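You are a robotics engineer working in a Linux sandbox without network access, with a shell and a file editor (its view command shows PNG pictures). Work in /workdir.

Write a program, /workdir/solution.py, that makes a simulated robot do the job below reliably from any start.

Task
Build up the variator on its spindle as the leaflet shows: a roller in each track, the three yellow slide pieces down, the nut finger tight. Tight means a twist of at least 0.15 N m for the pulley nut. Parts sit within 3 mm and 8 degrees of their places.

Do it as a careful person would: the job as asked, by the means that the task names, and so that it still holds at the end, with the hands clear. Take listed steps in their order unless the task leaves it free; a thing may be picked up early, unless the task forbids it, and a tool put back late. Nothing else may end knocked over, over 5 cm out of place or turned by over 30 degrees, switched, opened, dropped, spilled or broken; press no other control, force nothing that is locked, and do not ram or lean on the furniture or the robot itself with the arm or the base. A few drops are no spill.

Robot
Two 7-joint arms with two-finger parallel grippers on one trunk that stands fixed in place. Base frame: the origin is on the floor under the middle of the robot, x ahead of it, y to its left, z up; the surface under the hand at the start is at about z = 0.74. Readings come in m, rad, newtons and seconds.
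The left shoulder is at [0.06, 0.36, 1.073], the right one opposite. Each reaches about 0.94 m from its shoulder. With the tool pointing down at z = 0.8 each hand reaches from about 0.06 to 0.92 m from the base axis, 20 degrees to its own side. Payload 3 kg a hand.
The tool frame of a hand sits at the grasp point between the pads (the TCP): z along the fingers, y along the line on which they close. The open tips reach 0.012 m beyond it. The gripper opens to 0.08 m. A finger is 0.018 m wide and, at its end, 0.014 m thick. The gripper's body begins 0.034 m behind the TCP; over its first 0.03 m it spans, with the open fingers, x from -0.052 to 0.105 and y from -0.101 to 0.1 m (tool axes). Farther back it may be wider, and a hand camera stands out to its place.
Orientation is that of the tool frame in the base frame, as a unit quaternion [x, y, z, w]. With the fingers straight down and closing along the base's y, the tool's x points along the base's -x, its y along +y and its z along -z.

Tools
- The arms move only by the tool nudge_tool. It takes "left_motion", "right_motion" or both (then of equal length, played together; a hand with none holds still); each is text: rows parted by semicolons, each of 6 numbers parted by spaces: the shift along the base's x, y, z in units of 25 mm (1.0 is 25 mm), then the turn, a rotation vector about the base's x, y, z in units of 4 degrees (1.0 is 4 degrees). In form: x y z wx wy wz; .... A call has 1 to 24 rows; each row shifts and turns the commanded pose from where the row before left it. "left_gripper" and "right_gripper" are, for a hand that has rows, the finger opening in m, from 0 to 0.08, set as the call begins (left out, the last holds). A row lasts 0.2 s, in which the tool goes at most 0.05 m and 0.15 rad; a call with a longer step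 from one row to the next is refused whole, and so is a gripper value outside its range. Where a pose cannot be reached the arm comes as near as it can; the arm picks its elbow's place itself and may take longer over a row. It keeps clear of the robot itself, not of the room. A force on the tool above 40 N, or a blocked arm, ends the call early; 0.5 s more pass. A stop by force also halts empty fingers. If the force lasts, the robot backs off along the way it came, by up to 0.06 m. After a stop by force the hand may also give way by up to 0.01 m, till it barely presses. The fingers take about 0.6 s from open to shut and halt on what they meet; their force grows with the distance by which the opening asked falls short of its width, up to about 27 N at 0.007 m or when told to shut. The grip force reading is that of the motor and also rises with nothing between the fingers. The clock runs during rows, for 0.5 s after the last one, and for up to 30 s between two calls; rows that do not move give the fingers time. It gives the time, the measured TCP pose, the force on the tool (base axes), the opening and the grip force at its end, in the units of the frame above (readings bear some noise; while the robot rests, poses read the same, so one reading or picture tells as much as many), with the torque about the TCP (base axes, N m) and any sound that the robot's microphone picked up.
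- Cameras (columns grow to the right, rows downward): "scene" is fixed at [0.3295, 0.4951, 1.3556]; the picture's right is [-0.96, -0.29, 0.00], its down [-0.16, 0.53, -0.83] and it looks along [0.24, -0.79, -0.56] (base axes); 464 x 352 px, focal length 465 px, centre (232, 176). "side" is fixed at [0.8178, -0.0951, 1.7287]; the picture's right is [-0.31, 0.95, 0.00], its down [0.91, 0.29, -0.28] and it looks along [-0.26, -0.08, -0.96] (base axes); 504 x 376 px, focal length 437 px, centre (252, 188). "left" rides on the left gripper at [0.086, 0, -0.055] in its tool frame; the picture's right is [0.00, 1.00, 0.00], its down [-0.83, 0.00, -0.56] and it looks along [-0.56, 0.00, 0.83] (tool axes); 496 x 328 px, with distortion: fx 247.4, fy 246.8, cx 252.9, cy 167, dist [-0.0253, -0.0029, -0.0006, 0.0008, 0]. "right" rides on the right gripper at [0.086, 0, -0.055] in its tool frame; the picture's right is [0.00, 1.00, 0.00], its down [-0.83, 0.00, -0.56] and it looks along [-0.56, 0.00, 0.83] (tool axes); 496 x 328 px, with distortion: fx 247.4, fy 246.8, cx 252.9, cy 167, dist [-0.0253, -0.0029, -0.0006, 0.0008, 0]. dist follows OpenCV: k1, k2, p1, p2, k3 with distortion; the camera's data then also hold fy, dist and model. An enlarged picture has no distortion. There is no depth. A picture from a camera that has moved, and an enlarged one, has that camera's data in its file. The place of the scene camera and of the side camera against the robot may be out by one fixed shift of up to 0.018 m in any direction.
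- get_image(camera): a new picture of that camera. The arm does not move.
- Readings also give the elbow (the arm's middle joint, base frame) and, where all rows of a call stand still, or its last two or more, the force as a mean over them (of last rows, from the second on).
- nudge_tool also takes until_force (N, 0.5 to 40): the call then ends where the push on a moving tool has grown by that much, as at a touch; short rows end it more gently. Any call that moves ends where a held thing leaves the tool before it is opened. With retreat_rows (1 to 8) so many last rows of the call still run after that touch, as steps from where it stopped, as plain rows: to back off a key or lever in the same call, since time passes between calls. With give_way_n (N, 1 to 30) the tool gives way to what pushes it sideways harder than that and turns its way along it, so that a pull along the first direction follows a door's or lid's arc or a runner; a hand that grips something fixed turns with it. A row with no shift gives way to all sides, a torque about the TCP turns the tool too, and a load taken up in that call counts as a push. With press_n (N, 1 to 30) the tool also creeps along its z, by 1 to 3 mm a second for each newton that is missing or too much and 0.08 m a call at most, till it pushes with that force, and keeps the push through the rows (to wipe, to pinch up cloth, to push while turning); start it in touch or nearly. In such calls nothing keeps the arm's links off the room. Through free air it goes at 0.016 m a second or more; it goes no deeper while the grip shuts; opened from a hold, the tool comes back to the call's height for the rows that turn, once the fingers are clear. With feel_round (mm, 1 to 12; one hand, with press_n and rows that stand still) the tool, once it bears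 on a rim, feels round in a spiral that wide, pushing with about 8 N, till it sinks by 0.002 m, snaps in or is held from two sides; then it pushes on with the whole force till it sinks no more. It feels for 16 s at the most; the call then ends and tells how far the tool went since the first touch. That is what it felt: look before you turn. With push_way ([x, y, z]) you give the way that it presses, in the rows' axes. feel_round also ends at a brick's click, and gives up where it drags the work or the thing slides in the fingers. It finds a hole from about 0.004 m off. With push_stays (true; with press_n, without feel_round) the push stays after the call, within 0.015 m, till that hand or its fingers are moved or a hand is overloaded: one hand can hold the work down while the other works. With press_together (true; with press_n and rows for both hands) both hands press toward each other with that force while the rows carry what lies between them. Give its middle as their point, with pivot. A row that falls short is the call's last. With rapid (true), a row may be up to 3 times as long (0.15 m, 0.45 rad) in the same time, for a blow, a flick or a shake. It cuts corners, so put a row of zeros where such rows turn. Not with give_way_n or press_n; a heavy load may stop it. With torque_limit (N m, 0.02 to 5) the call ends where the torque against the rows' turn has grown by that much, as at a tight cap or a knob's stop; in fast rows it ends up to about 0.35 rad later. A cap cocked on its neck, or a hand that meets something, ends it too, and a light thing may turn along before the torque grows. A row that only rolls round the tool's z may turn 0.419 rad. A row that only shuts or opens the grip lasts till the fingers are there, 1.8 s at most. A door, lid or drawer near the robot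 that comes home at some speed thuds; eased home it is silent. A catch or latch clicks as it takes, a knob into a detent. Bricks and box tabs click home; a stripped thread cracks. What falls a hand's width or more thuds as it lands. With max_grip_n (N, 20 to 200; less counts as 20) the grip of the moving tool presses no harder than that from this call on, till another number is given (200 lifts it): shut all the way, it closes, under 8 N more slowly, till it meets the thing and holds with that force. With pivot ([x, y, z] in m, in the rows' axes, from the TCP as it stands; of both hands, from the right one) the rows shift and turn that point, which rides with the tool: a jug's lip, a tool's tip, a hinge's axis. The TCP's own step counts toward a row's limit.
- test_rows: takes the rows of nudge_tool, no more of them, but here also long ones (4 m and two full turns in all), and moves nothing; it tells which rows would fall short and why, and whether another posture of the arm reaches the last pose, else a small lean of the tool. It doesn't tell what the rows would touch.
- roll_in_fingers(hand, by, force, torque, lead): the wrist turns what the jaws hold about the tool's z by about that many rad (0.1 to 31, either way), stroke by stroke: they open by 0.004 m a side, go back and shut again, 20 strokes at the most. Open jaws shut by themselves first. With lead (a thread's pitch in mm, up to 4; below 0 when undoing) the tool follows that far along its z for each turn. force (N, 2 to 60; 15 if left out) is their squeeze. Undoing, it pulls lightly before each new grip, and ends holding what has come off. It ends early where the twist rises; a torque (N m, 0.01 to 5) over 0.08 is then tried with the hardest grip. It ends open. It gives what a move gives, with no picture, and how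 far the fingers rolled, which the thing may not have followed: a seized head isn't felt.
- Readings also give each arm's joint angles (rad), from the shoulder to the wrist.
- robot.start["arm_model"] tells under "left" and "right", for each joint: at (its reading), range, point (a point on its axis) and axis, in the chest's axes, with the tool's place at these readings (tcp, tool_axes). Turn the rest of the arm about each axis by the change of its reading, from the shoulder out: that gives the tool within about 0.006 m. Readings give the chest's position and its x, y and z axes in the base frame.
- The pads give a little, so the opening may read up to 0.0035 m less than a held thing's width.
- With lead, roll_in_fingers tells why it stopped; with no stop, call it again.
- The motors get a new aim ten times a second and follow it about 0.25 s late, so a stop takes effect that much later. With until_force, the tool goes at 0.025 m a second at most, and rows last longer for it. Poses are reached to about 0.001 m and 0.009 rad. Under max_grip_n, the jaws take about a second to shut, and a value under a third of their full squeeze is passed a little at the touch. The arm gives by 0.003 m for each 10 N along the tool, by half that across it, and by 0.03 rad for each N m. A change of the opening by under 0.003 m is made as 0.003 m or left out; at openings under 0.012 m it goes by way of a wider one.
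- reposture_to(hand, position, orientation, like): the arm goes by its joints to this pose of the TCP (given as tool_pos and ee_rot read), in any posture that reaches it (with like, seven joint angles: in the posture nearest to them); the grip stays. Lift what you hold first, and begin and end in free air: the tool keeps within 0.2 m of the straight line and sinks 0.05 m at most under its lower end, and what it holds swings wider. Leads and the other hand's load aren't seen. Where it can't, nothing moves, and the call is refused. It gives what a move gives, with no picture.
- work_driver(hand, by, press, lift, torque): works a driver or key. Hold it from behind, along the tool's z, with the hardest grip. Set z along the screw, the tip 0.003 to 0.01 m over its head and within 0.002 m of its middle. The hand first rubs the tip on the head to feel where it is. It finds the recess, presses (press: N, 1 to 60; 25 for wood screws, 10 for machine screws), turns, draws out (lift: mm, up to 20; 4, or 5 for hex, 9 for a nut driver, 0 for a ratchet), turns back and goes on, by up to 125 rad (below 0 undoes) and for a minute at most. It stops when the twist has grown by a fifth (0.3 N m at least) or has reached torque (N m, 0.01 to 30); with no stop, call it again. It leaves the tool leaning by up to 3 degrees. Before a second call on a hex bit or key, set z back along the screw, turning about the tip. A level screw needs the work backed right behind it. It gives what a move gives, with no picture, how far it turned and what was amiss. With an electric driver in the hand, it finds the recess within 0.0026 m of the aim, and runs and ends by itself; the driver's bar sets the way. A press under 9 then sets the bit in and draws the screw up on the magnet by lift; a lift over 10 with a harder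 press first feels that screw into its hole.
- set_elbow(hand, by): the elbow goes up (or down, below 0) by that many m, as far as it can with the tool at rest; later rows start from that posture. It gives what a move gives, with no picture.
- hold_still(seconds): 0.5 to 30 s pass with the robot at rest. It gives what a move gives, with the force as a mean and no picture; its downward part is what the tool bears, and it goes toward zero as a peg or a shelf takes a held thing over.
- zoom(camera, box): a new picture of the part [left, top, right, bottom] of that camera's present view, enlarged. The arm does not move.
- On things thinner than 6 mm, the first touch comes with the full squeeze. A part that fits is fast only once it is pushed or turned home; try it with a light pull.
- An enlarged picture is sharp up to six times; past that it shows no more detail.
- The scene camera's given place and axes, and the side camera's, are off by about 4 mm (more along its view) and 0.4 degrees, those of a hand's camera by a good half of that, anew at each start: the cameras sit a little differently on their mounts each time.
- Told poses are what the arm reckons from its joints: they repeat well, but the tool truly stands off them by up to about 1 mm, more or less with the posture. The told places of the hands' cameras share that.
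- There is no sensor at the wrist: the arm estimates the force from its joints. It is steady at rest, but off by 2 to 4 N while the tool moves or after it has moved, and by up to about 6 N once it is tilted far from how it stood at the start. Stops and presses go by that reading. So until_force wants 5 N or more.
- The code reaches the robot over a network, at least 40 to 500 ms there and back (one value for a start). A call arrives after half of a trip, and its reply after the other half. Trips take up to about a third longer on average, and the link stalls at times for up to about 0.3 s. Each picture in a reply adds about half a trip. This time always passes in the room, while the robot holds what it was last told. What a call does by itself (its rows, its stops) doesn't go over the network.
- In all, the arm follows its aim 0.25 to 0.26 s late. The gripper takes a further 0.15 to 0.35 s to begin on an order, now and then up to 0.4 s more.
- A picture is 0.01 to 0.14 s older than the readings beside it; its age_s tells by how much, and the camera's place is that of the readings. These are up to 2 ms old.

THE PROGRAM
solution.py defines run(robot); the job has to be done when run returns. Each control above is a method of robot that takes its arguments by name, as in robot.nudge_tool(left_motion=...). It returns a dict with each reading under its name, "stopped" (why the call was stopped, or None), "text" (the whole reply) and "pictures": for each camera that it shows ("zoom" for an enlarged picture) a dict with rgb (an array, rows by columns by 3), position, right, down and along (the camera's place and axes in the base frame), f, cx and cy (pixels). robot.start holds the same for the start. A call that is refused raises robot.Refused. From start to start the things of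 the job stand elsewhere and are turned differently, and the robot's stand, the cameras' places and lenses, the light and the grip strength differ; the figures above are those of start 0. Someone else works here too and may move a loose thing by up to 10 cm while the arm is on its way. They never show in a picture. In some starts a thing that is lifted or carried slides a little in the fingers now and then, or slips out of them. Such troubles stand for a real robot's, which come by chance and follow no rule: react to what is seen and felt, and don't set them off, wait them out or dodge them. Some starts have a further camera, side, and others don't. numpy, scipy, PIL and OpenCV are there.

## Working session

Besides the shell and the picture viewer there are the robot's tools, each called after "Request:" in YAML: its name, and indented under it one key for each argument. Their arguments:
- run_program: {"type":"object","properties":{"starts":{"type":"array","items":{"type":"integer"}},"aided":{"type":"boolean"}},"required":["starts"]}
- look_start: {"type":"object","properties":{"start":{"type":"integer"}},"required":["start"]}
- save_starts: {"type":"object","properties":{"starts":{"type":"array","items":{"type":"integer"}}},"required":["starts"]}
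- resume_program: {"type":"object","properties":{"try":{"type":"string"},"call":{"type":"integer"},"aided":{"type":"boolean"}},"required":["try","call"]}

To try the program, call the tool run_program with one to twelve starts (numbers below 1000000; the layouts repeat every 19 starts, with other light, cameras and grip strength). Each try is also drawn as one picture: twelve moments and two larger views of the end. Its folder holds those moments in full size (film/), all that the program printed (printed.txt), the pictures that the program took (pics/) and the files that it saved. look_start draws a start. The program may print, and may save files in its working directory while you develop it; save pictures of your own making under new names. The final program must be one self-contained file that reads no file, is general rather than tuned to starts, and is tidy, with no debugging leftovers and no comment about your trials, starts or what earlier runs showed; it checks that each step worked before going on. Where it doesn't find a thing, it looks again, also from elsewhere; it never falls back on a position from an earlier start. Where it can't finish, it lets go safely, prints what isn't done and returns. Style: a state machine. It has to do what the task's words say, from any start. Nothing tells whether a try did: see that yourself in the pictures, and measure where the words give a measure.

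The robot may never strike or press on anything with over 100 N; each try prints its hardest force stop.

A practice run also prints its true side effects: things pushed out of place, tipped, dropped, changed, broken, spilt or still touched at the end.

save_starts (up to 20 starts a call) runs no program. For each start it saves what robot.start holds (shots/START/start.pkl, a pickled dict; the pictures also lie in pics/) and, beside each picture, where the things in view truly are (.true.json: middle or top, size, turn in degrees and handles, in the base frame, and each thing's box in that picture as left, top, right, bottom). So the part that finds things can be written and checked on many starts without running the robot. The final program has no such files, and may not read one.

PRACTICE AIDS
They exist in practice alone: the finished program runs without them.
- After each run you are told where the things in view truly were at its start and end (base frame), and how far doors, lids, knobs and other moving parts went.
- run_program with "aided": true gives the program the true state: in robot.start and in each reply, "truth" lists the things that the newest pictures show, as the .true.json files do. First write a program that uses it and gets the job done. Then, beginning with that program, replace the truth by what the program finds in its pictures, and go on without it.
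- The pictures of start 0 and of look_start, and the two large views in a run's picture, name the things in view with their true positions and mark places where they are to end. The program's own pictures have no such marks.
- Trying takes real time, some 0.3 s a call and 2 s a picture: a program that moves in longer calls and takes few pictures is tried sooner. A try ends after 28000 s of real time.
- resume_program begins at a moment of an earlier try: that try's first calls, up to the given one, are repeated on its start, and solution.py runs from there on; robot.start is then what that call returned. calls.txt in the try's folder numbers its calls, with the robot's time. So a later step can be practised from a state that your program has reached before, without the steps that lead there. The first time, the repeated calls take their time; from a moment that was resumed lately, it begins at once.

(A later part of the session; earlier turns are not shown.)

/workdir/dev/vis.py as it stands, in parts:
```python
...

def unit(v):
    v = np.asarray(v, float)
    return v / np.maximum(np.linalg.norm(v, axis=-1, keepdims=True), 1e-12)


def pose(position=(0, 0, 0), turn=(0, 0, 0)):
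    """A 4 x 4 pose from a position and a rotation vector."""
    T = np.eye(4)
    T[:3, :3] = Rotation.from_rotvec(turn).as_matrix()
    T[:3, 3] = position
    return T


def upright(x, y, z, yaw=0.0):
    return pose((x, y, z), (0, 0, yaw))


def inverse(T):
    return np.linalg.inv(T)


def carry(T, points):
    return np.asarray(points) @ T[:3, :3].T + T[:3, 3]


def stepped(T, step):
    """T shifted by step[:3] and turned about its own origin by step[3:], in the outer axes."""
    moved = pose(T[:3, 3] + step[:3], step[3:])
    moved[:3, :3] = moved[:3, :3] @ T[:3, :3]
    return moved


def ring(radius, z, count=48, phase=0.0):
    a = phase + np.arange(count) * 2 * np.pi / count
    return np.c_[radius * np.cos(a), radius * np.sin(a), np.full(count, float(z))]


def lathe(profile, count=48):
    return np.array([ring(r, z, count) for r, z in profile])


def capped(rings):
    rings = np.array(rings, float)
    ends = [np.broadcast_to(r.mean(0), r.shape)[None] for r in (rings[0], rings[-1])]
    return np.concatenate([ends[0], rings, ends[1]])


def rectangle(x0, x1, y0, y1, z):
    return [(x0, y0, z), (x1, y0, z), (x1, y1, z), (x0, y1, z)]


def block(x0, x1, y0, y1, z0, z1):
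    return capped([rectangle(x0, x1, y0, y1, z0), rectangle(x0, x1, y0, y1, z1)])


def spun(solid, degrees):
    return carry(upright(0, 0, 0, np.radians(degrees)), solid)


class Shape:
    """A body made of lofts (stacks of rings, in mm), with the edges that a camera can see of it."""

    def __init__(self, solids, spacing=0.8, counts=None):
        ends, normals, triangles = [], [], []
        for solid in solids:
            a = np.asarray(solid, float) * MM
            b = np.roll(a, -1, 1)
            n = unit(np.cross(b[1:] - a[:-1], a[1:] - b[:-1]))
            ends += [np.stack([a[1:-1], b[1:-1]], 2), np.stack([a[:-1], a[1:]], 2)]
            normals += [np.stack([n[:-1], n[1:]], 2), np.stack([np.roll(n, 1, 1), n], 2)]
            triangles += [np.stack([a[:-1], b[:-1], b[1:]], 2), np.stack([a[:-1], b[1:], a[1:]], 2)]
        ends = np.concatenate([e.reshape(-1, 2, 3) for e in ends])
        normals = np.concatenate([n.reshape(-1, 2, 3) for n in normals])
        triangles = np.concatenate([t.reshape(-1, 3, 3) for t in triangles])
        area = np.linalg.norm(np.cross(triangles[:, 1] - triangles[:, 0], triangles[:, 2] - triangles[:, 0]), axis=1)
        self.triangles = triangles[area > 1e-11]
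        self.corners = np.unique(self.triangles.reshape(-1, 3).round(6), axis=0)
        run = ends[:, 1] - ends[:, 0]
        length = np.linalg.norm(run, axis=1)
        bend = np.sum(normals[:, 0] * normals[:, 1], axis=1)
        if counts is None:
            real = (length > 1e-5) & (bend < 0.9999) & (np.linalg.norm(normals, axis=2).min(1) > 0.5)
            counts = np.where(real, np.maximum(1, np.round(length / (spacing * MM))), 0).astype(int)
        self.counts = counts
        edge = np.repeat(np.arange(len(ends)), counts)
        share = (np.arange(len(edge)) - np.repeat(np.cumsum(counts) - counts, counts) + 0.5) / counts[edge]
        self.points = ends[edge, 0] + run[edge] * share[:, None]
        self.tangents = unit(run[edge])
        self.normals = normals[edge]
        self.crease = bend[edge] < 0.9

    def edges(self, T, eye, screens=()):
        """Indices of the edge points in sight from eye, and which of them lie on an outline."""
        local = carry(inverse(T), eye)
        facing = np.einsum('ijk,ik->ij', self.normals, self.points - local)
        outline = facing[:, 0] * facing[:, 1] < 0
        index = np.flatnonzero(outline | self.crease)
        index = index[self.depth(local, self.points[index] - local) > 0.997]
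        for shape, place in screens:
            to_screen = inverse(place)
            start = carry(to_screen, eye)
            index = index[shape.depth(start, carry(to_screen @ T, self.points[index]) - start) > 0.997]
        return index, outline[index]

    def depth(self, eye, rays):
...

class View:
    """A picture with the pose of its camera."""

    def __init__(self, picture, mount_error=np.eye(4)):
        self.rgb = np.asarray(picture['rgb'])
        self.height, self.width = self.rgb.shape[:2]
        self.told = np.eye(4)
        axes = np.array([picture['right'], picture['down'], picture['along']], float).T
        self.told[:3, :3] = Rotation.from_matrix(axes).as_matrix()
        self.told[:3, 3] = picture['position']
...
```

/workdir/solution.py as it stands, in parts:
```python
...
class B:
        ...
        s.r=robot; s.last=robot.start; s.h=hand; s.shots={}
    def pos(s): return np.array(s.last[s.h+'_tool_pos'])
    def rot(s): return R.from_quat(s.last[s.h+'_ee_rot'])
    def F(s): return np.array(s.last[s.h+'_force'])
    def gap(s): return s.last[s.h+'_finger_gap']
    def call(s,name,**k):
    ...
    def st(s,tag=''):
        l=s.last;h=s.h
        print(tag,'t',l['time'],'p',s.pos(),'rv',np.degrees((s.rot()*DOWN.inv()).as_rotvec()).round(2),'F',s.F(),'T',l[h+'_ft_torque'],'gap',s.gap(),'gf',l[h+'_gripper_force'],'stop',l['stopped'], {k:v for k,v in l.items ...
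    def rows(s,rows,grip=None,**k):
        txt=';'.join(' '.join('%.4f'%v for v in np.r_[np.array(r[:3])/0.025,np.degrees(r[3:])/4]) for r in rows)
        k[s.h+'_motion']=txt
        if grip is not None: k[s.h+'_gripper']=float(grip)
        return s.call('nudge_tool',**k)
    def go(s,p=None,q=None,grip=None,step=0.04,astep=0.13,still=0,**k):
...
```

View /tmp/m.png

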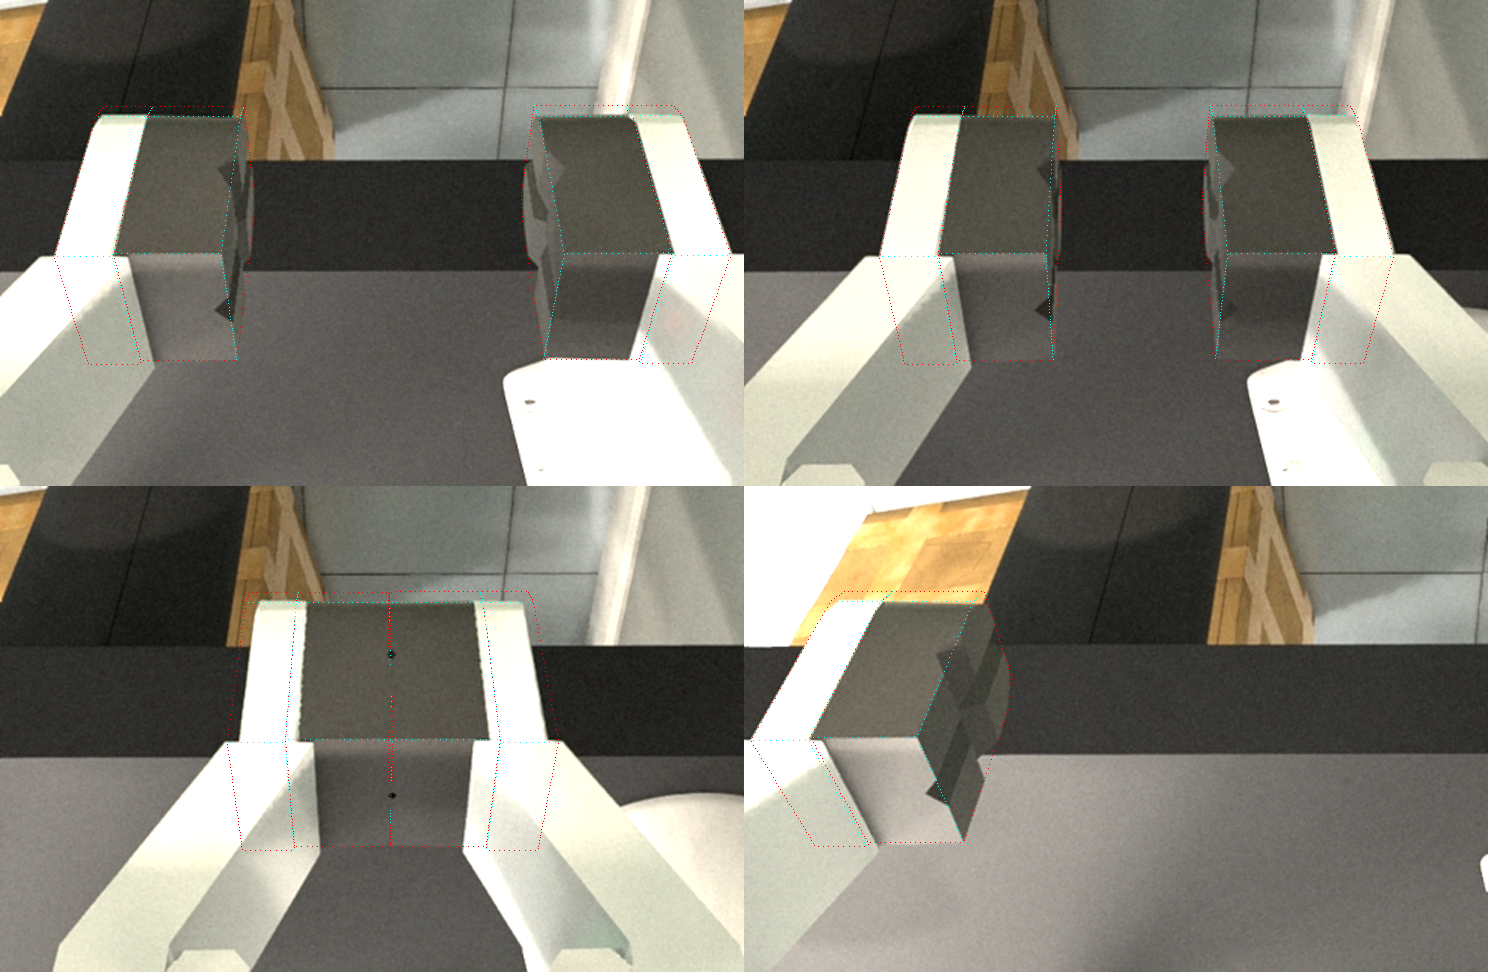

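```bash
cd /workdir/dev; python3 - <<'E'
s=open('vis.py').read()
body=s[s.index('def unit'):s.index('class View:')]
open('p1_geometry.py','w').write('''"""Builds up a variator on its spindle with the right arm.

The hand camera is calibrated on the spindle, every part is found by matching its shape to the
edges in enlarged pictures, and a state machine takes the parts through the leaflet's steps:
boss, sliding sheave, six rollers, ramp plate, three slide pieces, washer, nut.
"""
from collections import namedtuple
from dataclasses import dataclass, field

import cv2
import numpy as np
from scipy.spatial.transform import Rotation

MM = 0.001
DEG = np.pi / 180


# ---------------------------------------------------------------- geometry

'''+body.rstrip()+'\n')
E
cat > p2_shapes.py <<'E'


# ---------------------------------------------------------------- the shapes of the things, in mm

def fixture_solids():
    return [lathe([(0, 20), (55, 20), (55, 23), (7, 32), (7, 72), (6, 75), (6, 90), (4.55, 92), (0, 92)], 96),
            block(-49.7, 49.7, -49.7, 49.7, 0, 11.8)]


def boss_solids():
    return [lathe([(7.3, 0.85), (8.15, 0), (9.7, 0), (11, 1.3), (11, 28.7), (9.7, 30), (8.15, 30), (7.3, 29.15),
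                   (7.3, 0.85)])]


def rib_solids():
    rib = capped([rectangle(43, 53, -2, 2, 12.5), rectangle(43, 53, -2, 2, 38), rectangle(44, 53, -1, 1, 40)])
    return [spun(rib, angle) for angle in (0, 120, 240)]


def sheave_solids():
    """The guide ribs stand at 0, 120 and 240 degrees, the roller tracks at 30 degrees from them."""
    solids = [lathe([(11.3, 0), (16, 0), (55, 10.5), (55, 30.2), (51.9, 30.2), (51.9, 12.6), (16, 12.6), (16, 28.2),
                     (15.4, 28.8), (11.3, 28.8), (11.3, 0)], 72)]
    ramp = capped([[(32, y, 12.6), (51.5, y, 12.6), (51.5, y, 29)] for y in (-7.6, 7.6)])
    for angle in range(30, 390, 60):
        solids += [spun(solid, angle) for solid in
                   (block(16, 51, 7.6, 8.9, 12.6, 22.3), block(16, 51, -8.9, -7.6, 12.6, 22.3), ramp)]
    return solids + rib_solids()


def roller_solids():
    """The axis lies along y, through the origin."""
    tube = lathe([(3.5, -7), (8.2, -7), (9, -6.2), (9, 6.2), (8.2, 7), (3.5, 7), (3.5, -7)], 40)
    return [carry(pose(turn=(90 * DEG, 0, 0)), tube)]


def plate_solids():
    """The notches lie at 0, 120 and 240 degrees."""
    side = np.arcsin(6.5 / 51)
    third = [(38.7, -6.5, 0), (38.7, 6.5, 0)]
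    third += [(51 * np.cos(a), 51 * np.sin(a), 0) for a in np.linspace(side, 120 * DEG - side, 24)]
    outline = np.concatenate([spun(third, angle) for angle in (0, 120, 240)])
    inner, up = outline * 0.25, np.array([0, 0, 4.0])
    return [np.array([inner, outline, outline + up, inner + up]),
            lathe([(15, 3), (15, 4), (15, 13.5), (14.5, 14), (7.8, 14), (7.3, 13.5), (7.3, 0)])]


def slide_solids():
    """The slot opens toward +x."""
    solids = [block(-7, -2.1, -8, 8, 6.3, 15),
              capped([rectangle(-4, -2.1, -4.8, 4.8, 0), rectangle(-5.4, -2.1, -6.1, 6.1, 2),
                      rectangle(-5.4, -2.1, -6.1, 6.1, 6.3)])]
    for k in (1, -1):
        solids += [block(-2.1, 6.5, 2.4 * k, 8 * k, 6.3, 15),
                   capped([rectangle(-2.1, 6.5, 3.1 * k, 4.8 * k, 0), rectangle(-2.1, 6.5, 2.4 * k, 6.1 * k, 2),
                           rectangle(-2.1, 6.5, 2.4 * k, 6.1 * k, 6.3)])]
    return solids


def washer_solids():
    return [lathe([(6.3, 0), (14, 0), (14, 3), (6.3, 3), (6.3, 0)])]


def nut_solids():
    """Two of the flats face +y and -y."""
    corner = 19 / np.sqrt(3)
    return [lathe([(6, 0), (13, 0), (13, 1.2), (11.8, 2.1), (6, 2.1)]),
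            np.array([ring(9, 2, 6), ring(corner, 2.1, 6), ring(corner, 12.4, 6), ring(9, 12.4, 6)]),
            lathe([(9.4, 12.4), (8.9, 13), (6, 13), (6, 0)])]


def pad_solids():
    """One fingertip in the tool's axes, its face at y = 0."""
    return [capped([rectangle(-8.8, 8.8, y0, y1, -7), rectangle(-8.8, 8.8, y0, y1, 8.1), rectangle(-4.5, 4.5, y0, y1, 11)])
            for y0, y1 in ((0, 9.3), (9.3, 14.3))]


def shank_solids():
    return [capped([rectangle(-9, 9, 8, 16, -7), rectangle(-11, 11, 19, 29, -25), rectangle(-11, 11, 12, 29, -38)])]


FIXTURE = Shape(fixture_solids(), 1.6)
RIBS = Shape(rib_solids(), 0.8)
PAD = Shape(pad_solids(), 0.6)
SHANK = Shape(shank_solids(), 2)
FINGER = Shape([solid * (1.04, 1.02, 1.04) - (0, 0.2, 0) for solid in pad_solids() + shank_solids()], 2)
E
cat > p3_seeing.py <<'E'


# ---------------------------------------------------------------- seeing

Fit = namedtuple('Fit', 'pose score')
HEADINGS = 8


class View:
    """A picture with the pose of its camera."""

    def __init__(self, picture, mount_error):
        self.rgb = np.asarray(picture['rgb'])
        self.height, self.width = self.rgb.shape[:2]
        axes = np.array([picture['right'], picture['down'], picture['along']], float).T
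        self.told = pose(picture['position'], Rotation.from_matrix(axes).as_rotvec())
        self.focal = np.array([picture['f'], picture.get('fy', picture['f'])], float)
        self.centre = np.array([picture['cx'], picture['cy']], float) - 0.5
        self.dist = np.array(picture.get('dist', np.zeros(5)), float)
        exposure = 100 / max(np.median(self.rgb), 30)
        self.smooth = cv2.GaussianBlur(16 * np.sqrt(self.rgb.astype(np.float32) * np.float32(exposure) + 6), (0, 0), 0.9)
        self.grain = float(np.median(np.linalg.norm(self.smooth[1:] - self.smooth[:-1], axis=2)))
        self.screens = []
        self.correct(mount_error)
        self._headings = None

    def correct(self, mount_error):
        self.T = self.told @ mount_error
        self.eye = self.T[:3, 3]

    def project(self, points):
        p = (np.asarray(points, float) - self.eye) @ self.T[:3, :3]
        z = np.maximum(p[..., 2], 1e-3)
        x, y = p[..., 0] / z, p[..., 1] / z
        if self.dist.any():
            k1, k2, p1, p2, k3 = self.dist[:5]
            r2 = np.minimum(x * x + y * y, 2.5)
            gain = 1 + r2 * (k1 + r2 * (k2 + r2 * k3))
            x, y = (x * gain + 2 * p1 * x * y + p2 * (r2 + 2 * x * x),
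                    y * gain + 2 * p2 * x * y + p1 * (r2 + 2 * y * y))
        return np.stack([x, y], -1) * self.focal + self.centre

    def rays(self, pixels):
        xy = (np.asarray(pixels, float).reshape(-1, 2) - self.centre) / self.focal
        if self.dist.any():
            xy = cv2.undistortPoints(xy[:, None], np.eye(3), self.dist)[:, 0]
        return np.c_[xy, np.ones(len(xy))] @ self.T[:3, :3].T

    def on_level(self, pixels, z):
        rays = self.rays(pixels)
        return self.eye + rays * ((z - self.eye[2]) / rays[:, 2])[:, None]

    def pixels_per_m(self, point):
        return self.focal[0] / ((point - self.eye) @ self.T[:3, 2])

    def inside(self, pixels, margin=2):
        return np.all((pixels >= margin) & (pixels <= np.array([self.width, self.height]) - 1 - margin), axis=-1)

    @staticmethod
    def sample(image, pixels):
        grid = np.asarray(pixels, np.float32)
        return cv2.remap(image, grid[..., 0], grid[..., 1], cv2.INTER_LINEAR, borderMode=cv2.BORDER_REPLICATE)

    def trust(self, slope):
        """From 0 to 1: how surely a slope of the picture's colour is an edge."""
        excess = np.maximum(slope - self.grain - 0.3, 0)
        return excess / (excess + 2.0)

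    def outline(self, shape, T, index=None):
        """The shape's edge points in sight: their indices, places, pixels and normals in the picture."""
        if index is None:
            index = shape.edges(T, self.eye, self.screens)
            index = index[self.inside(self.project(carry(T, shape.points[index])), 3)]
        points = carry(T, shape.points[index])
        pixels = self.project(points)
        along = unit(self.project(points + 1e-4 * shape.tangents[index] @ T[:3, :3].T) - pixels)
        return index, points, pixels, np.c_[-along[:, 1], along[:, 0]]

    def find_edges(self, pixels, normal, reach):
        """Along each normal: the offset to the picture's edge, and the trust in that edge."""
        if not len(pixels):
            return np.zeros(0), np.zeros(0)
        along = np.c_[normal[:, 1], -normal[:, 0]]
        steps = np.arange(-reach - 1.5, reach + 1.6, 0.5)
        line = pixels[:, None] + steps[None, :, None] * normal[:, None]
        profile = sum(self.sample(self.smooth, line + k * along[:, None]) for k in (-2, -1, 0, 1, 2)) / 5
        slope = np.linalg.norm(profile[:, 2:] - profile[:, :-2], axis=2)
        left, mid, right = slope[:, :-2], slope[:, 1:-1], slope[:, 2:]
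        offsets = steps[2:-2]
        merit = np.where((mid >= left) & (mid > right), self.trust(mid), 0)
        best = np.argmax(merit * np.exp(-0.5 * (offsets / reach) ** 2), axis=1)
        pick = np.arange(len(best)), best
        fine = 0.25 * (left[pick] - right[pick]) / np.minimum(left[pick] - 2 * mid[pick] + right[pick], -1e-6)
        return offsets[best] + np.clip(fine, -0.5, 0.5), merit[pick]

    def headings(self):
        """Half-size maps of the evidence for an edge, one for each direction of its normal."""
        if self._headings is None:
            gx, gy = (cv2.Sobel(self.smooth, cv2.CV_32F, *order) / 8 for order in ((1, 0), (0, 1)))
            maps = []
            for angle in np.arange(HEADINGS) * np.pi / HEADINGS:
                c, s = np.float32(np.cos(angle)), np.float32(np.sin(angle))
                across, along = np.linalg.norm(gx * c + gy * s, axis=2), np.linalg.norm(gy * c - gx * s, axis=2)
                evidence = self.trust(across) * across ** 2 / (across ** 2 + 4 * along ** 2 + 1e-6)
                maps.append(cv2.GaussianBlur(evidence, (0, 0), 1.5)[::2, ::2])
            self._headings = np.array(maps)
        return self._headings


def slide_over(view, shape, T, radius):
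    """The best match among all level shifts of a pose up to radius."""
    _, _, pixels, normal = view.outline(shape, T)
    if len(pixels) < 20:
        return Fit(T, 0.0)
    keep = slice(None, None, 1 + len(pixels) // 250)
    heading = np.round(np.arctan2(normal[keep, 1], normal[keep, 0]) / np.pi * HEADINGS).astype(int) % HEADINGS
    maps = view.headings()
    middle = carry(T, shape.middle)
    span = int(radius * view.pixels_per_m(middle) / 2) + 1
    padded = np.pad(maps, ((0, 0), (span, span + 1), (span, span + 1)))
    total = np.zeros((2 * span + 1, 2 * span + 1), np.float32)
    for k, (u, v) in zip(heading, np.round(pixels[keep] / 2).astype(int)):
        total += padded[k, v:v + 2 * span + 1, u:u + 2 * span + 1]
    row, column = np.unravel_index(np.argmax(total), total.shape)
    moved = view.on_level(view.project(middle) + 2 * (np.array([column, row]) - span), middle[2])[0]
    return Fit(pose(moved - middle) @ T, float(total[row, column]) / len(heading))


def robust_step(jacobian, residual, weight, scale, prior, offset):
    """A least-squares step that lets stray edges go and keeps near the prior (given as inverse spreads)."""
    step = np.zeros(jacobian.shape[1])
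    for _ in range(5):
        w = weight / (1 + ((residual - jacobian @ step) / scale) ** 2) / scale ** 2
        step = np.linalg.solve(jacobian.T @ (jacobian * w[:, None]) + prior.T @ prior,
                               jacobian.T @ (w * residual) - prior.T @ prior @ offset)
    return step


def edge_terms(view, shape, T, reach, pivot, index=None):
    """How the shape's edges miss the picture's, and how a shift and a turn about pivot would move them."""
    index, points, pixels, normal = view.outline(shape, T, index)
    offset, trust = view.find_edges(pixels, normal, reach)
    gradient = np.stack([np.sum((view.project(points + 1e-5 * axis) - pixels) * normal, axis=1) / 1e-5
                         for axis in np.eye(3)], axis=1)
    jacobian = np.c_[gradient, np.cross(points - pivot, gradient)]
    return jacobian, offset, trust * min(1, 80 / max(len(index), 1)), index


def agreement(view, shape, T):
    """From 0 to 1: the share of the shape's edges that the picture shows where they should be."""
    _, _, pixels, normal = view.outline(shape, T)
    if len(pixels) < 20:
        return 0.0
    offset, trust = view.find_edges(pixels, normal, 3)
    width = max(0.9, 0.16 * MM * view.pixels_per_m(T[:3, 3]))
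    return float(np.mean(trust * np.exp(-0.5 * (offset / width) ** 2)))


def refine(views, shape, T, slack, axes=np.eye(3), reaches=(6, 4, 3, 2)):
    """Fits the shape's edges to the pictures; slack gives the spreads (mm, degrees) of the start pose in axes."""
    spread = np.array(slack, float) * (MM, MM, MM, DEG, DEG, DEG)
    prior = np.kron(np.eye(2), axes.T) / spread[:, None]
    total = np.zeros(6)
    for reach in reaches:
        pivot = carry(T, shape.middle)
        terms = [edge_terms(view, shape, T, reach, pivot)[:3] for view in views]
        jacobian, offset, weight = (np.concatenate(column) for column in zip(*terms))
        step = robust_step(jacobian, offset, weight, reach / 4, prior, total)
        total += step
        T = pose(pivot + step[:3], step[3:]) @ pose(-pivot) @ T
    return Fit(T, float(np.mean([agreement(view, shape, T) for view in views])))


def best_fit(view, shape, poses, radius, slack, axes=np.eye(3), tries=3):
    """Slides each pose over the picture and refines the most promising ones."""
    rough = sorted((slide_over(view, shape, T, radius) for T in poses), key=lambda fit: -fit.score)
    fits = [refine([view], shape, fit.pose, slack, axes, (8, 5, 4, 3, 2)) for fit in rough[:tries]]
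    return max(fits, key=lambda fit: fit.score)


def calibrate(fixture_views, finger_views, fixture, mount_error):
    """The hand camera's true seat and the fixture's pose, from pictures of the fixture and of the fingertips."""
    prior = np.diag(1 / np.array([4 * MM] * 3 + [0.5 * DEG] * 3 + [20 * MM] * 3 + [5 * DEG]))
    total = np.zeros(10)
    for reach in (24, 16, 10, 6, 4, 3, 2, 2):
        sights = [(view, FIXTURE, fixture) for view in fixture_views]
        sights += [(view, PAD, place) for view, places in finger_views for place in places]
        rows = []
        for view, shape, T in sights:
            view.correct(mount_error)
            by_camera, offset, weight, _ = edge_terms(view, shape, T, reach, view.eye)
            by_fixture = np.zeros((len(offset), 4))
            if shape is FIXTURE:
                by_fixture[:, :3] = by_camera[:, :3]
                by_fixture[:, 3] = by_camera[:, 5] + np.cross(view.eye - T[:3, 3], by_camera[:, :3])[:, 2]
            else:
                weight = weight * 0.05
            rows.append((np.c_[-by_camera @ np.kron(np.eye(2), view.T[:3, :3]), by_fixture], offset, weight))
        jacobian, offset, weight = (np.concatenate(column) for column in zip(*rows))
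        step = robust_step(jacobian, offset, weight, reach / 4, prior, total)
        total += step
        mount_error = mount_error @ pose(step[:3], step[3:6])
        fixture = stepped(fixture, np.r_[step[6:9], 0, 0, step[9]])
    for view in fixture_views:
        view.correct(mount_error)
    return mount_error, Fit(fixture, min(agreement(view, FIXTURE, fixture) for view in fixture_views))
E
python3 - <<'E'
s=open('p1_geometry.py').read()
s=s.replace('''        """Indices of the edge points in sight from eye, and which of them lie on an outline."""''','''        """Indices of the edge points in sight from eye, past the body itself and past the screens."""''')
s=s.replace("        return index, outline[index]\n","        return index\n")
s=s.replace("        run = ends[:, 1] - ends[:, 0]\n","        self.middle = (self.corners.min(0) + self.corners.max(0)) / 2\n        run = ends[:, 1] - ends[:, 0]\n")
s=s.replace("spacing=0.8, counts=None","spacing")
s=s.replace('''        if counts is None:
            real = (length > 1e-5) & (bend < 0.9999) & (np.linalg.norm(normals, axis=2).min(1) > 0.5)
            counts = np.where(real, np.maximum(1, np.round(length / (spacing * MM))), 0).astype(int)
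        self.counts = counts
''','''        real = (length > 1e-5) & (bend < 0.9999) & (np.linalg.norm(normals, axis=2).min(1) > 0.5)
        counts = np.where(real, np.maximum(1, np.round(length / (spacing * MM))), 0).astype(int)
''')
s=s.replace('''def ring(radius, z, count=48, phase=0.0):
    a = phase + np.arange''','''def ring(radius, z, count=48):
    a = np.arange''')
s=s.replace('''def ring(''','''def wrapped(angle, period=2 * np.pi):
    return (angle + period / 2) % period - period / 2


def yaw_of(T):
    return np.arctan2(T[1, 0] - T[0, 1], T[0, 0] + T[1, 1])


def tilt_of(T):
    return np.arccos(np.clip(T[2, 2], -1, 1))


def difference(T, U):
    """The step that takes T to U."""
    return np.r_[U[:3, 3] - T[:3, 3], Rotation.from_matrix(U[:3, :3] @ T[:3, :3].T).as_rotvec()]


def raised(T, height):
    return pose((0, 0, height)) @ T


def ring(''',1)
open('p1_geometry.py','w').write(s)
E
cat > p4_arm.py <<'E'


# ---------------------------------------------------------------- the arm

DOWN = pose(turn=(0, np.pi, 0))
TIP = 11 * MM
WIDE_OPEN = 0.08


class Setback(Exception):
    """A step did not go as it should; the text says what was seen or felt."""


class Lost(Setback):
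    """The part has left the fingers."""


def pointing_down(position, yaw=0.0, pitch=0.0):
    """A tool pose; at yaw 0 the camera is on the robot's side, and a positive pitch lifts it."""
    return upright(*position, yaw) @ DOWN @ pose(turn=(0, pitch, 0))


class Arm:
    """One arm with its gripper and its camera."""

    def __init__(self, robot, side):
        self.robot, self.side = robot, side
        self.reading = robot.start
        self.aim = self.tool
        self.opening = self.gap
        self.holding = False
        model = robot.start['arm_model'][side]
        self.shoulder = np.array(robot.start['chest position']) + model['point'][0]
        self.mount_error = np.eye(4)
        self.lens = View(robot.start['pictures'][side], self.mount_error)
        self.mount = inverse(self.tool) @ self.lens.told
        self.mount_samples = 1

    @property
    def tool(self):
        turn = Rotation.from_quat(self.reading[self.side + '_ee_rot']).as_rotvec()
        return pose(self.reading[self.side + '_tool_pos'], turn)

    @property
    def gap(self):
        return self.reading[self.side + '_finger_gap']

    @property
    def force(self):
        return np.array(self.reading[self.side + '_force'])

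    def call(self, control, **arguments):
        self.reading = getattr(self.robot, control)(**arguments)
        return self.reading

    def play(self, path, opening=None, **options):
        """Runs through a list of tool poses; gives the reason why it stopped early, or None."""
        if opening is not None:
            self.opening = options[self.side + '_gripper'] = round(float(np.clip(opening, 0, WIDE_OPEN)), 4)
        for first in range(0, len(path), 24):
            poses = [self.aim] + list(path[first:first + 24])
            steps = [difference(a, b) / np.repeat([0.025, 4 * DEG], 3) for a, b in zip(poses, poses[1:])]
            rows = '; '.join(' '.join(f'{value:.4f}' for value in step) for step in steps)
            reading = self.call('nudge_tool', **{self.side + '_motion': rows}, **options)
            short = any('out of reach' in key for key in reading)
            self.aim = self.tool if reading['stopped'] or short else poses[-1]
            if reading['stopped']:
                return reading['stopped']
        return None

    def line(self, target, stride=20 * MM):
        step = difference(self.aim, target)
        count = int(np.ceil(max(np.linalg.norm(step[:3]) / stride, np.linalg.norm(step[3:]) / 0.08, 1)))
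        return [stepped(self.aim, step * (k + 1) / count) for k in range(count)]

    def follow(self, path, **options):
        """Runs a path through free air, and checks that it got there."""
        stop = self.play(path, **options)
        if self.holding and self.gap < self.held_gap - 4 * MM:
            raise Lost(f'the fingers closed to {self.gap / MM:.1f} mm on the way')
        if stop:
            raise Setback(stop)
        miss = difference(self.tool, path[-1])
        if np.linalg.norm(miss[:3]) > 5 * MM or np.linalg.norm(miss[3:]) > 3 * DEG:
            raise Setback(f'the hand ended {np.linalg.norm(miss[:3]) / MM:.0f} mm short of its aim')

    def move(self, target, stride=20 * MM, **options):
        self.follow(self.line(target, stride), **options)

    def settle(self, target, tolerance=0.3 * MM, point=(0, 0, 0), tries=6):
        """Nudges the tool till a point that rides with it reads where it should be, against the joints' friction."""
        for _ in range(tries):
            miss = carry(target, point) - carry(self.tool, point)
            turn = difference(self.tool, target)[3:]
            if np.linalg.norm(miss * (1, 1, 0.6)) < tolerance and np.linalg.norm(turn) < 0.5 * DEG:
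                break
            self.follow([stepped(self.aim, 0.7 * np.r_[miss, turn])])

    def lower(self, depth, force=6.0, stride=2 * MM):
        """Goes straight down by depth or till it touches; tells whether it touched."""
        return bool(self.play(self.line(raised(self.aim, -depth), stride), until_force=force))

    def set_opening(self, opening, **options):
        self.play([self.aim], opening, **options)

    def finger_poses(self, tool):
        half = self.gap / 2
        return [tool @ upright(0, half, 0), tool @ upright(0, -half, 0, np.pi)]

    def view_from(self, picture):
        view = View(picture, self.mount_error)
        view.tool = view.told @ inverse(self.mount)
        view.screens = [(FINGER, place) for place in self.finger_poses(view.tool)]
        return view

    def look(self):
        return self.view_from(self.robot.get_image(camera=self.side)['pictures'][self.side])

    def zoom(self, box):
        reply = self.robot.zoom(camera=self.side, box=[int(round(side)) for side in box])
        return self.view_from(reply['pictures']['zoom'])

    def look_at(self, points, margin=4 * MM):
        """An enlarged picture that holds these points."""
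        lens = self.lens
        lens.told = self.tool @ self.mount
        lens.correct(self.mount_error)
        pixels = lens.project(points).reshape(-1, 2)
        size = np.array([lens.width, lens.height], float)
        extent = np.ptp(pixels, axis=0) + 2 * margin * lens.pixels_per_m(np.reshape(points, (-1, 3)).mean(0))
        half = size * np.clip(np.max(extent / size), 1 / 6, 0.9) / 2
        middle = np.clip((pixels.min(0) + pixels.max(0)) / 2, half, size - half)
        return self.zoom(np.r_[middle - half, middle + half])

    def learn_mount(self, view):
        """Averages the camera's told place on the hand over the pictures, as single readings are rounded."""
        self.mount_samples += 1
        self.mount = stepped(self.mount, difference(self.mount, inverse(self.tool) @ view.told) / self.mount_samples)
E
cat > e5.py <<'E'

import pickle
np.set_printoptions(precision=2,suppress=True,linewidth=200)
def run(robot):
    left=Arm(robot,'left'); left.move(pointing_down((0.40,0.36,1.10)),0.04)
    arm=Arm(robot,'right'); arm.reading=left.reading
    T=[t for t in robot.start['truth'] if t['name']=='steel plate'][0]['centre']
    arm.move(pointing_down((0.52,-0.24,1.04),0,10*DEG),0.04,opening=0.08)
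    v=arm.look()
    rough=[]
    for x in np.arange(0.42,0.76,0.06):
        for y in np.arange(-0.38,-0.1,0.06):
            rough.append(slide_over(v,FIXTURE,upright(x,y,0.74),0.04))
    rough.sort(key=lambda f:-f.score)
    fits=[]
    for f in rough[:4]:
        z=arm.look_at(carry(f.pose,FIXTURE.corners),0.02)
        g=best_fit(z,FIXTURE,[f.pose],0.012,(10,10,3,.1,.1,5)); fits.append(g)
        print('cand',f.pose[:3,3]*1000,round(f.score,2),g.pose[:3,3]*1000,round(g.score,2))
    F=max(fits,key=lambda f:f.score).pose
    x0,y0=F[:2,3]
    for k,(dx,pitch) in enumerate([(-0.08,15),(0.0,0)]):
        arm.move(pointing_down((x0+dx,y0-0.04,1.03),0,pitch*DEG),0.04)
        for i in range(2):
            for j in range(3):
                arm.zoom([j*149,i*103,j*149+198,i*103+131])
    V=[]
    for dx,dy,z,yaw in [(0,0.05,0.95,0),(0,-0.05,0.95,0),(0,0,0.87,-60),(0,0,0.87,0),(0,0,0.87,60),(0,0,0.87,120),(0,0,0.87,180),(0,0,0.95,150),(0,0,0.95,60)]:
        arm.move(pointing_down((x0+dx,y0+dy,z),yaw*DEG),opening=0.03)
        v=arm.look_at(carry(F,FIXTURE.corners)); arm.learn_mount(v); V.append(v)
    arm.move(pointing_down((x0-0.1,y0,0.95),0))
    fv=arm.look_at(np.concatenate([carry(p,PAD.corners) for p in arm.finger_poses(arm.tool)])); fv.screens=[]
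    fv.tool=fv.told@inverse(arm.mount)
    fingers=[(fv,arm.finger_poses(fv.tool))]
    E,fit=calibrate(V,fingers,F,np.eye(4)); arm.mount_error=E; F=fit.pose
    print('E',E[:3,3]*1000,difference(np.eye(4),E)[3:]/DEG,'F',F[:3,3]*1000,yaw_of(F)/DEG,round(fit.score,2),'mount',arm.mount[:3,3]*1000,'pad',[round(agreement(fv,PAD,p),2) for p in fingers[0][1]])
    print('per view',[(difference(F,refine([v],FIXTURE,F,(5,5,5,.01,.01,.01)).pose)[:3]*1000) for v in V])
    arm.set_opening(0.0)
    things=[np.array(t['centre'][:2]) for t in robot.start['truth']]
    for dx,dy,h in [(0,0,0.092),(-0.2,-0.2,0),(-0.2,0.15,0),(0.0,-0.2,0),(0.05,0.235,0),(-0.2,0.0,0)]:
        p=F[:2,3]+(dx,dy)
        if h==0 and min(np.linalg.norm(p-t)-(0.05 if t[1]<y0-0.1 else 0) for t in things)<0.035: continue
        arm.move(pointing_down((*arm.aim[:2,3],0.88))); arm.move(pointing_down((*p,0.88)))
        arm.move(pointing_down((*p,F[2,3]+h+TIP+0.004))); f0=arm.force; o=[]
        for k in range(7):
            arm.move(raised(arm.aim,-0.001)); o.append((round((arm.tool[2,3]-F[2,3]-h)*1000,1),round(arm.force[2]-f0[2],1)))
        print('touch',dx,dy,np.array(o).T.tolist())
    arm.move(pointing_down((*arm.aim[:2,3],0.88)))
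E
cat p1_geometry.py p2_shapes.py p3_seeing.py p4_arm.py e5.py > ../solution.py; python3 ../solution.py
```

```text
(no output)
```

Request:
run_program:
  starts: [0,6]
  aided: true

```text
start 0: the program crashed; ended at 91 s after 72 calls; force stops 0; side effects: none; picture: runs/007_start0/film.png
truly, at the start (base frame, m): pulley boss middle [0.536, -0.164, 0.755], turned -128.0 degrees; sliding sheave middle [0.694, -0.342, 0.76], turned -125.0 degrees; roller weight middle [0.762, -0.122, 0.749], turned -148.0 degrees; roller weight middle [0.757, -0.016, 0.749], turned -145.0 degrees; roller weight middle [0.832, 0.016, 0.749], turned 113.0 degrees; roller weight middle [0.509, -0.063, 0.749], turned -89.0 degrees; roller weight middle [0.488, 0.022, 0.749], turned 47.0 degrees; roller weight middle [0.712, -0.143, 0.749], turned -82.0 degrees; ramp plate middle [0.512, -0.415, 0.753], turned 12.0 degrees; slide piece middle [0.561, -0.083, 0.748], turned 138.0 degrees; slide piece middle [0.447, -0.186, 0.748], turned -133.0 degrees; slide piece middle [0.54, 0.039, 0.748], turned 37.0 degrees; pulley washer middle [0.771, -0.163, 0.747], turned -85.0 degrees; pulley nut middle [0.549, -0.223, 0.747], turned -29.0 degrees; steel plate middle [0.49, 0.117, 0.751], turned -90.0 degrees; release bearing middle [0.49, 0.227, 0.745], turned -90.0 degrees
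truly, at the end (base frame, m): pulley boss middle [0.536, -0.164, 0.755], turned -128.0 degrees; sliding sheave middle [0.694, -0.342, 0.76], turned -125.0 degrees; roller weight middle [0.762, -0.122, 0.749], turned -148.0 degrees; roller weight middle [0.757, -0.016, 0.749], turned -145.0 degrees; roller weight middle [0.832, 0.016, 0.749], turned 113.0 degrees; roller weight middle [0.509, -0.063, 0.749], turned -89.0 degrees; roller weight middle [0.488, 0.022, 0.749], turned 47.0 degrees; roller weight middle [0.712, -0.143, 0.749], turned -82.0 degrees; ramp plate middle [0.512, -0.415, 0.753], turned 12.0 degrees; slide piece middle [0.561, -0.083, 0.748], turned 138.0 degrees; slide piece middle [0.447, -0.186, 0.748], turned -133.0 degrees; slide piece middle [0.54, 0.039, 0.748], turned 37.0 degrees; pulley washer middle [0.771, -0.163, 0.747], turned -85.0 degrees; pulley nut middle [0.549, -0.223, 0.747], turned -29.0 degrees; steel plate middle [0.74, 0.117, 0.751], turned -90.0 degrees; steel plate middle [0.615, 0.117, 0.751], turned -90.0 degrees
cand [ 627.99 -183.41  740.  ] 0.47 [ 630.34 -183.19  739.14] 0.66
cand [ 633.5 -183.4  740. ] 0.45 [ 630.55 -183.02  738.93] 0.65
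cand [ 627.86 -182.47  740.  ] 0.44 [ 630.32 -183.2   739.17] 0.66
cand [ 629.98 -178.68  740.  ] 0.39 [ 630.34 -183.18  739.16] 0.66
E [-2.39  1.99  0.79] [ 0.06  0.31 -0.1 ] F [ 632.66 -184.55  739.47] 0.21046192251222468 0.58 mount [ 85.73   0.01 -55.21] pad [0.44, 0.47]
per view [array([ 0.04, -0.15, -0.16]), array([-0.11, -0.02,  0.09]), array([-0.03,  0.16, -0.07]), array([ 0.44, -0.1 , -0.26]), array([ 0.01, -0.16, -0.04]), array([ 0.06, -0.06,  0.3 ]), array([-0.09, -0.1 , -0.17]), array([0.05, 0.05, 0.03]), array([-0.13,  0.25,  0.39])]
touch 0 0 [[14.2, 13.1, 12.5, 11.3, 10.8, 10.8, 10.8], [-0.2, 0.2, 0.1, -1.2, 2.7, 5.6, 7.7]]
touch -0.2 0.15 [[14.3, 13.2, 12.8, 12.7, 12.7, 12.7, 12.7], [-0.7, -1.0, 1.1, 2.4, 4.9, 7.4, 10.1]]
Traceback (most recent call last):
  File "solution.py", line 629, in run
    arm.move(raised(arm.aim,-0.001)); o.append((round((arm.tool[2,3]-F[2,3]-h)*1000,1),round(arm.force[2]-f0[2],1)))
    ~~~~~~~~^^^^^^^^^^^^^^^^^^^^^^^^
  File "solution.py", line 533, in move
    self.follow(self.line(target, stride), **options)
    ~~~~~~~~~~~^^^^^^^^^^^^^^^^^^^^^^^^^^^^^^^^^^^^^^
  File "solution.py", line 530, in follow
    raise Setback(f'the hand ended {np.linalg.norm(miss[:3]) / MM:.0f} mm short of its aim')
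<run_path>.Setback: the hand ended 5 mm short of its aim

start 6: the program crashed; ended at 85 s after 74 calls; force stops 0; side effects: none; picture: runs/007_start6/film.png
truly, at the start (base frame, m): pulley boss middle [0.333, -0.259, 0.755], turned -48.0 degrees; sliding sheave middle [0.588, -0.535, 0.76], turned -16.0 degrees; roller weight middle [0.319, -0.145, 0.749], turned -176.0 degrees; roller weight middle [0.601, -0.188, 0.749], turned 29.0 degrees; roller weight middle [0.309, -0.195, 0.749], turned 103.0 degrees; roller weight middle [0.523, -0.204, 0.749], turned -77.0 degrees; roller weight middle [0.683, -0.31, 0.749], turned 96.0 degrees; roller weight middle [0.323, -0.35, 0.749], turned -139.0 degrees; ramp plate middle [0.334, -0.535, 0.747], turned 115.0 degrees; slide piece middle [0.477, -0.48, 0.748], turned -171.0 degrees; slide piece middle [0.474, -0.381, 0.748], turned 54.0 degrees; slide piece middle [0.558, -0.217, 0.748], turned 120.0 degrees; pulley washer middle [0.629, -0.313, 0.741], turned -112.0 degrees; pulley nut middle [0.573, -0.334, 0.747], turned 141.0 degrees; steel plate middle [0.465, 0.017, 0.751], turned -90.0 degrees; steel plate middle [0.59, 0.017, 0.751], turned -90.0 degrees
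truly, at the end (base frame, m): pulley boss middle [0.333, -0.259, 0.755], turned -48.0 degrees; sliding sheave middle [0.588, -0.535, 0.76], turned -16.0 degrees; roller weight middle [0.319, -0.145, 0.749], turned -176.0 degrees; roller weight middle [0.601, -0.188, 0.749], turned 29.0 degrees; roller weight middle [0.309, -0.195, 0.749], turned 103.0 degrees; roller weight middle [0.523, -0.204, 0.749], turned -77.0 degrees; roller weight middle [0.683, -0.31, 0.749], turned 96.0 degrees; roller weight middle [0.323, -0.35, 0.749], turned -139.0 degrees; ramp plate middle [0.334, -0.535, 0.747], turned 115.0 degrees; slide piece middle [0.477, -0.48, 0.748], turned -171.0 degrees; slide piece middle [0.474, -0.381, 0.748], turned 54.0 degrees; slide piece middle [0.558, -0.217, 0.748], turned 120.0 degrees; pulley washer middle [0.629, -0.313, 0.741], turned -112.0 degrees; pulley nut middle [0.573, -0.334, 0.747], turned 141.0 degrees; steel plate middle [0.34, 0.017, 0.751], turned -90.0 degrees; steel plate middle [0.465, 0.017, 0.751], turned -90.0 degrees
cand [ 482.38 -282.69  740.  ] 0.39 [ 482.87 -283.49  742.07] 0.69
cand [ 482.53 -284.95  740.  ] 0.38 [ 482.9  -283.44  742.01] 0.7
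cand [ 773.55 -398.41  740.  ] 0.3 [ 782.79 -414.54  740.67] 0.29
cand [ 777.93 -204.58  740.  ] 0.29 [ 784.38 -210.79  737.93] 0.25
E [-1.5   1.49  1.85] [0.16 0.06 0.11] F [ 483.75 -284.72  740.05] 0.08266361122063025 0.59 mount [ 85.65  -0.07 -54.96] pad [0.5, 0.3]
per view [array([-0.08,  0.28,  0.19]), array([-0.03, -0.21,  0.01]), array([-0.14,  0.2 , -0.02]), array([0.09, 0.02, 0.11]), array([-0.24, -0.06,  0.2 ]), array([ 0.14, -0.23,  0.31]), array([-0.43,  0.03, -0.08]), array([ 0.21, -0.15,  0.14]), array([ 0.02, -0.35,  0.39])]
touch 0 0 [[14.1, 13.1, 12.0, 11.0, 10.5, 10.5, 10.5], [-0.1, -0.8, -0.7, -0.7, 1.6, 2.2, 5.0]]
touch -0.2 0.15 [[14.5, 13.5, 12.5, 12.4, 12.4, 12.4, 12.4], [-0.1, 0.6, 0.7, 4.2, 9.4, 13.5, 18.2]]
touch 0.05 0.235 [[15.0, 13.9, 13.0, 12.7, 12.6, 12.6, 12.6], [-0.2, -0.2, -0.1, 1.6, 2.5, 5.2, 7.5]]
Traceback (most recent call last):
  File "solution.py", line 626, in run
    arm.move(pointing_down((*arm.aim[:2,3],0.88))); arm.move(pointing_down((*p,0.88)))
                                                    ~~~~~~~~^^^^^^^^^^^^^^^^^^^^^^^^^^
  File "solution.py", line 533, in move
    self.follow(self.line(target, stride), **options)
    ~~~~~~~~~~~^^^^^^^^^^^^^^^^^^^^^^^^^^^^^^^^^^^^^^
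  File "solution.py", line 530, in follow
    raise Setback(f'the hand ended {np.linalg.norm(miss[:3]) / MM:.0f} mm short of its aim')
<run_path>.Setback: the hand ended 26 mm short of its aim
```

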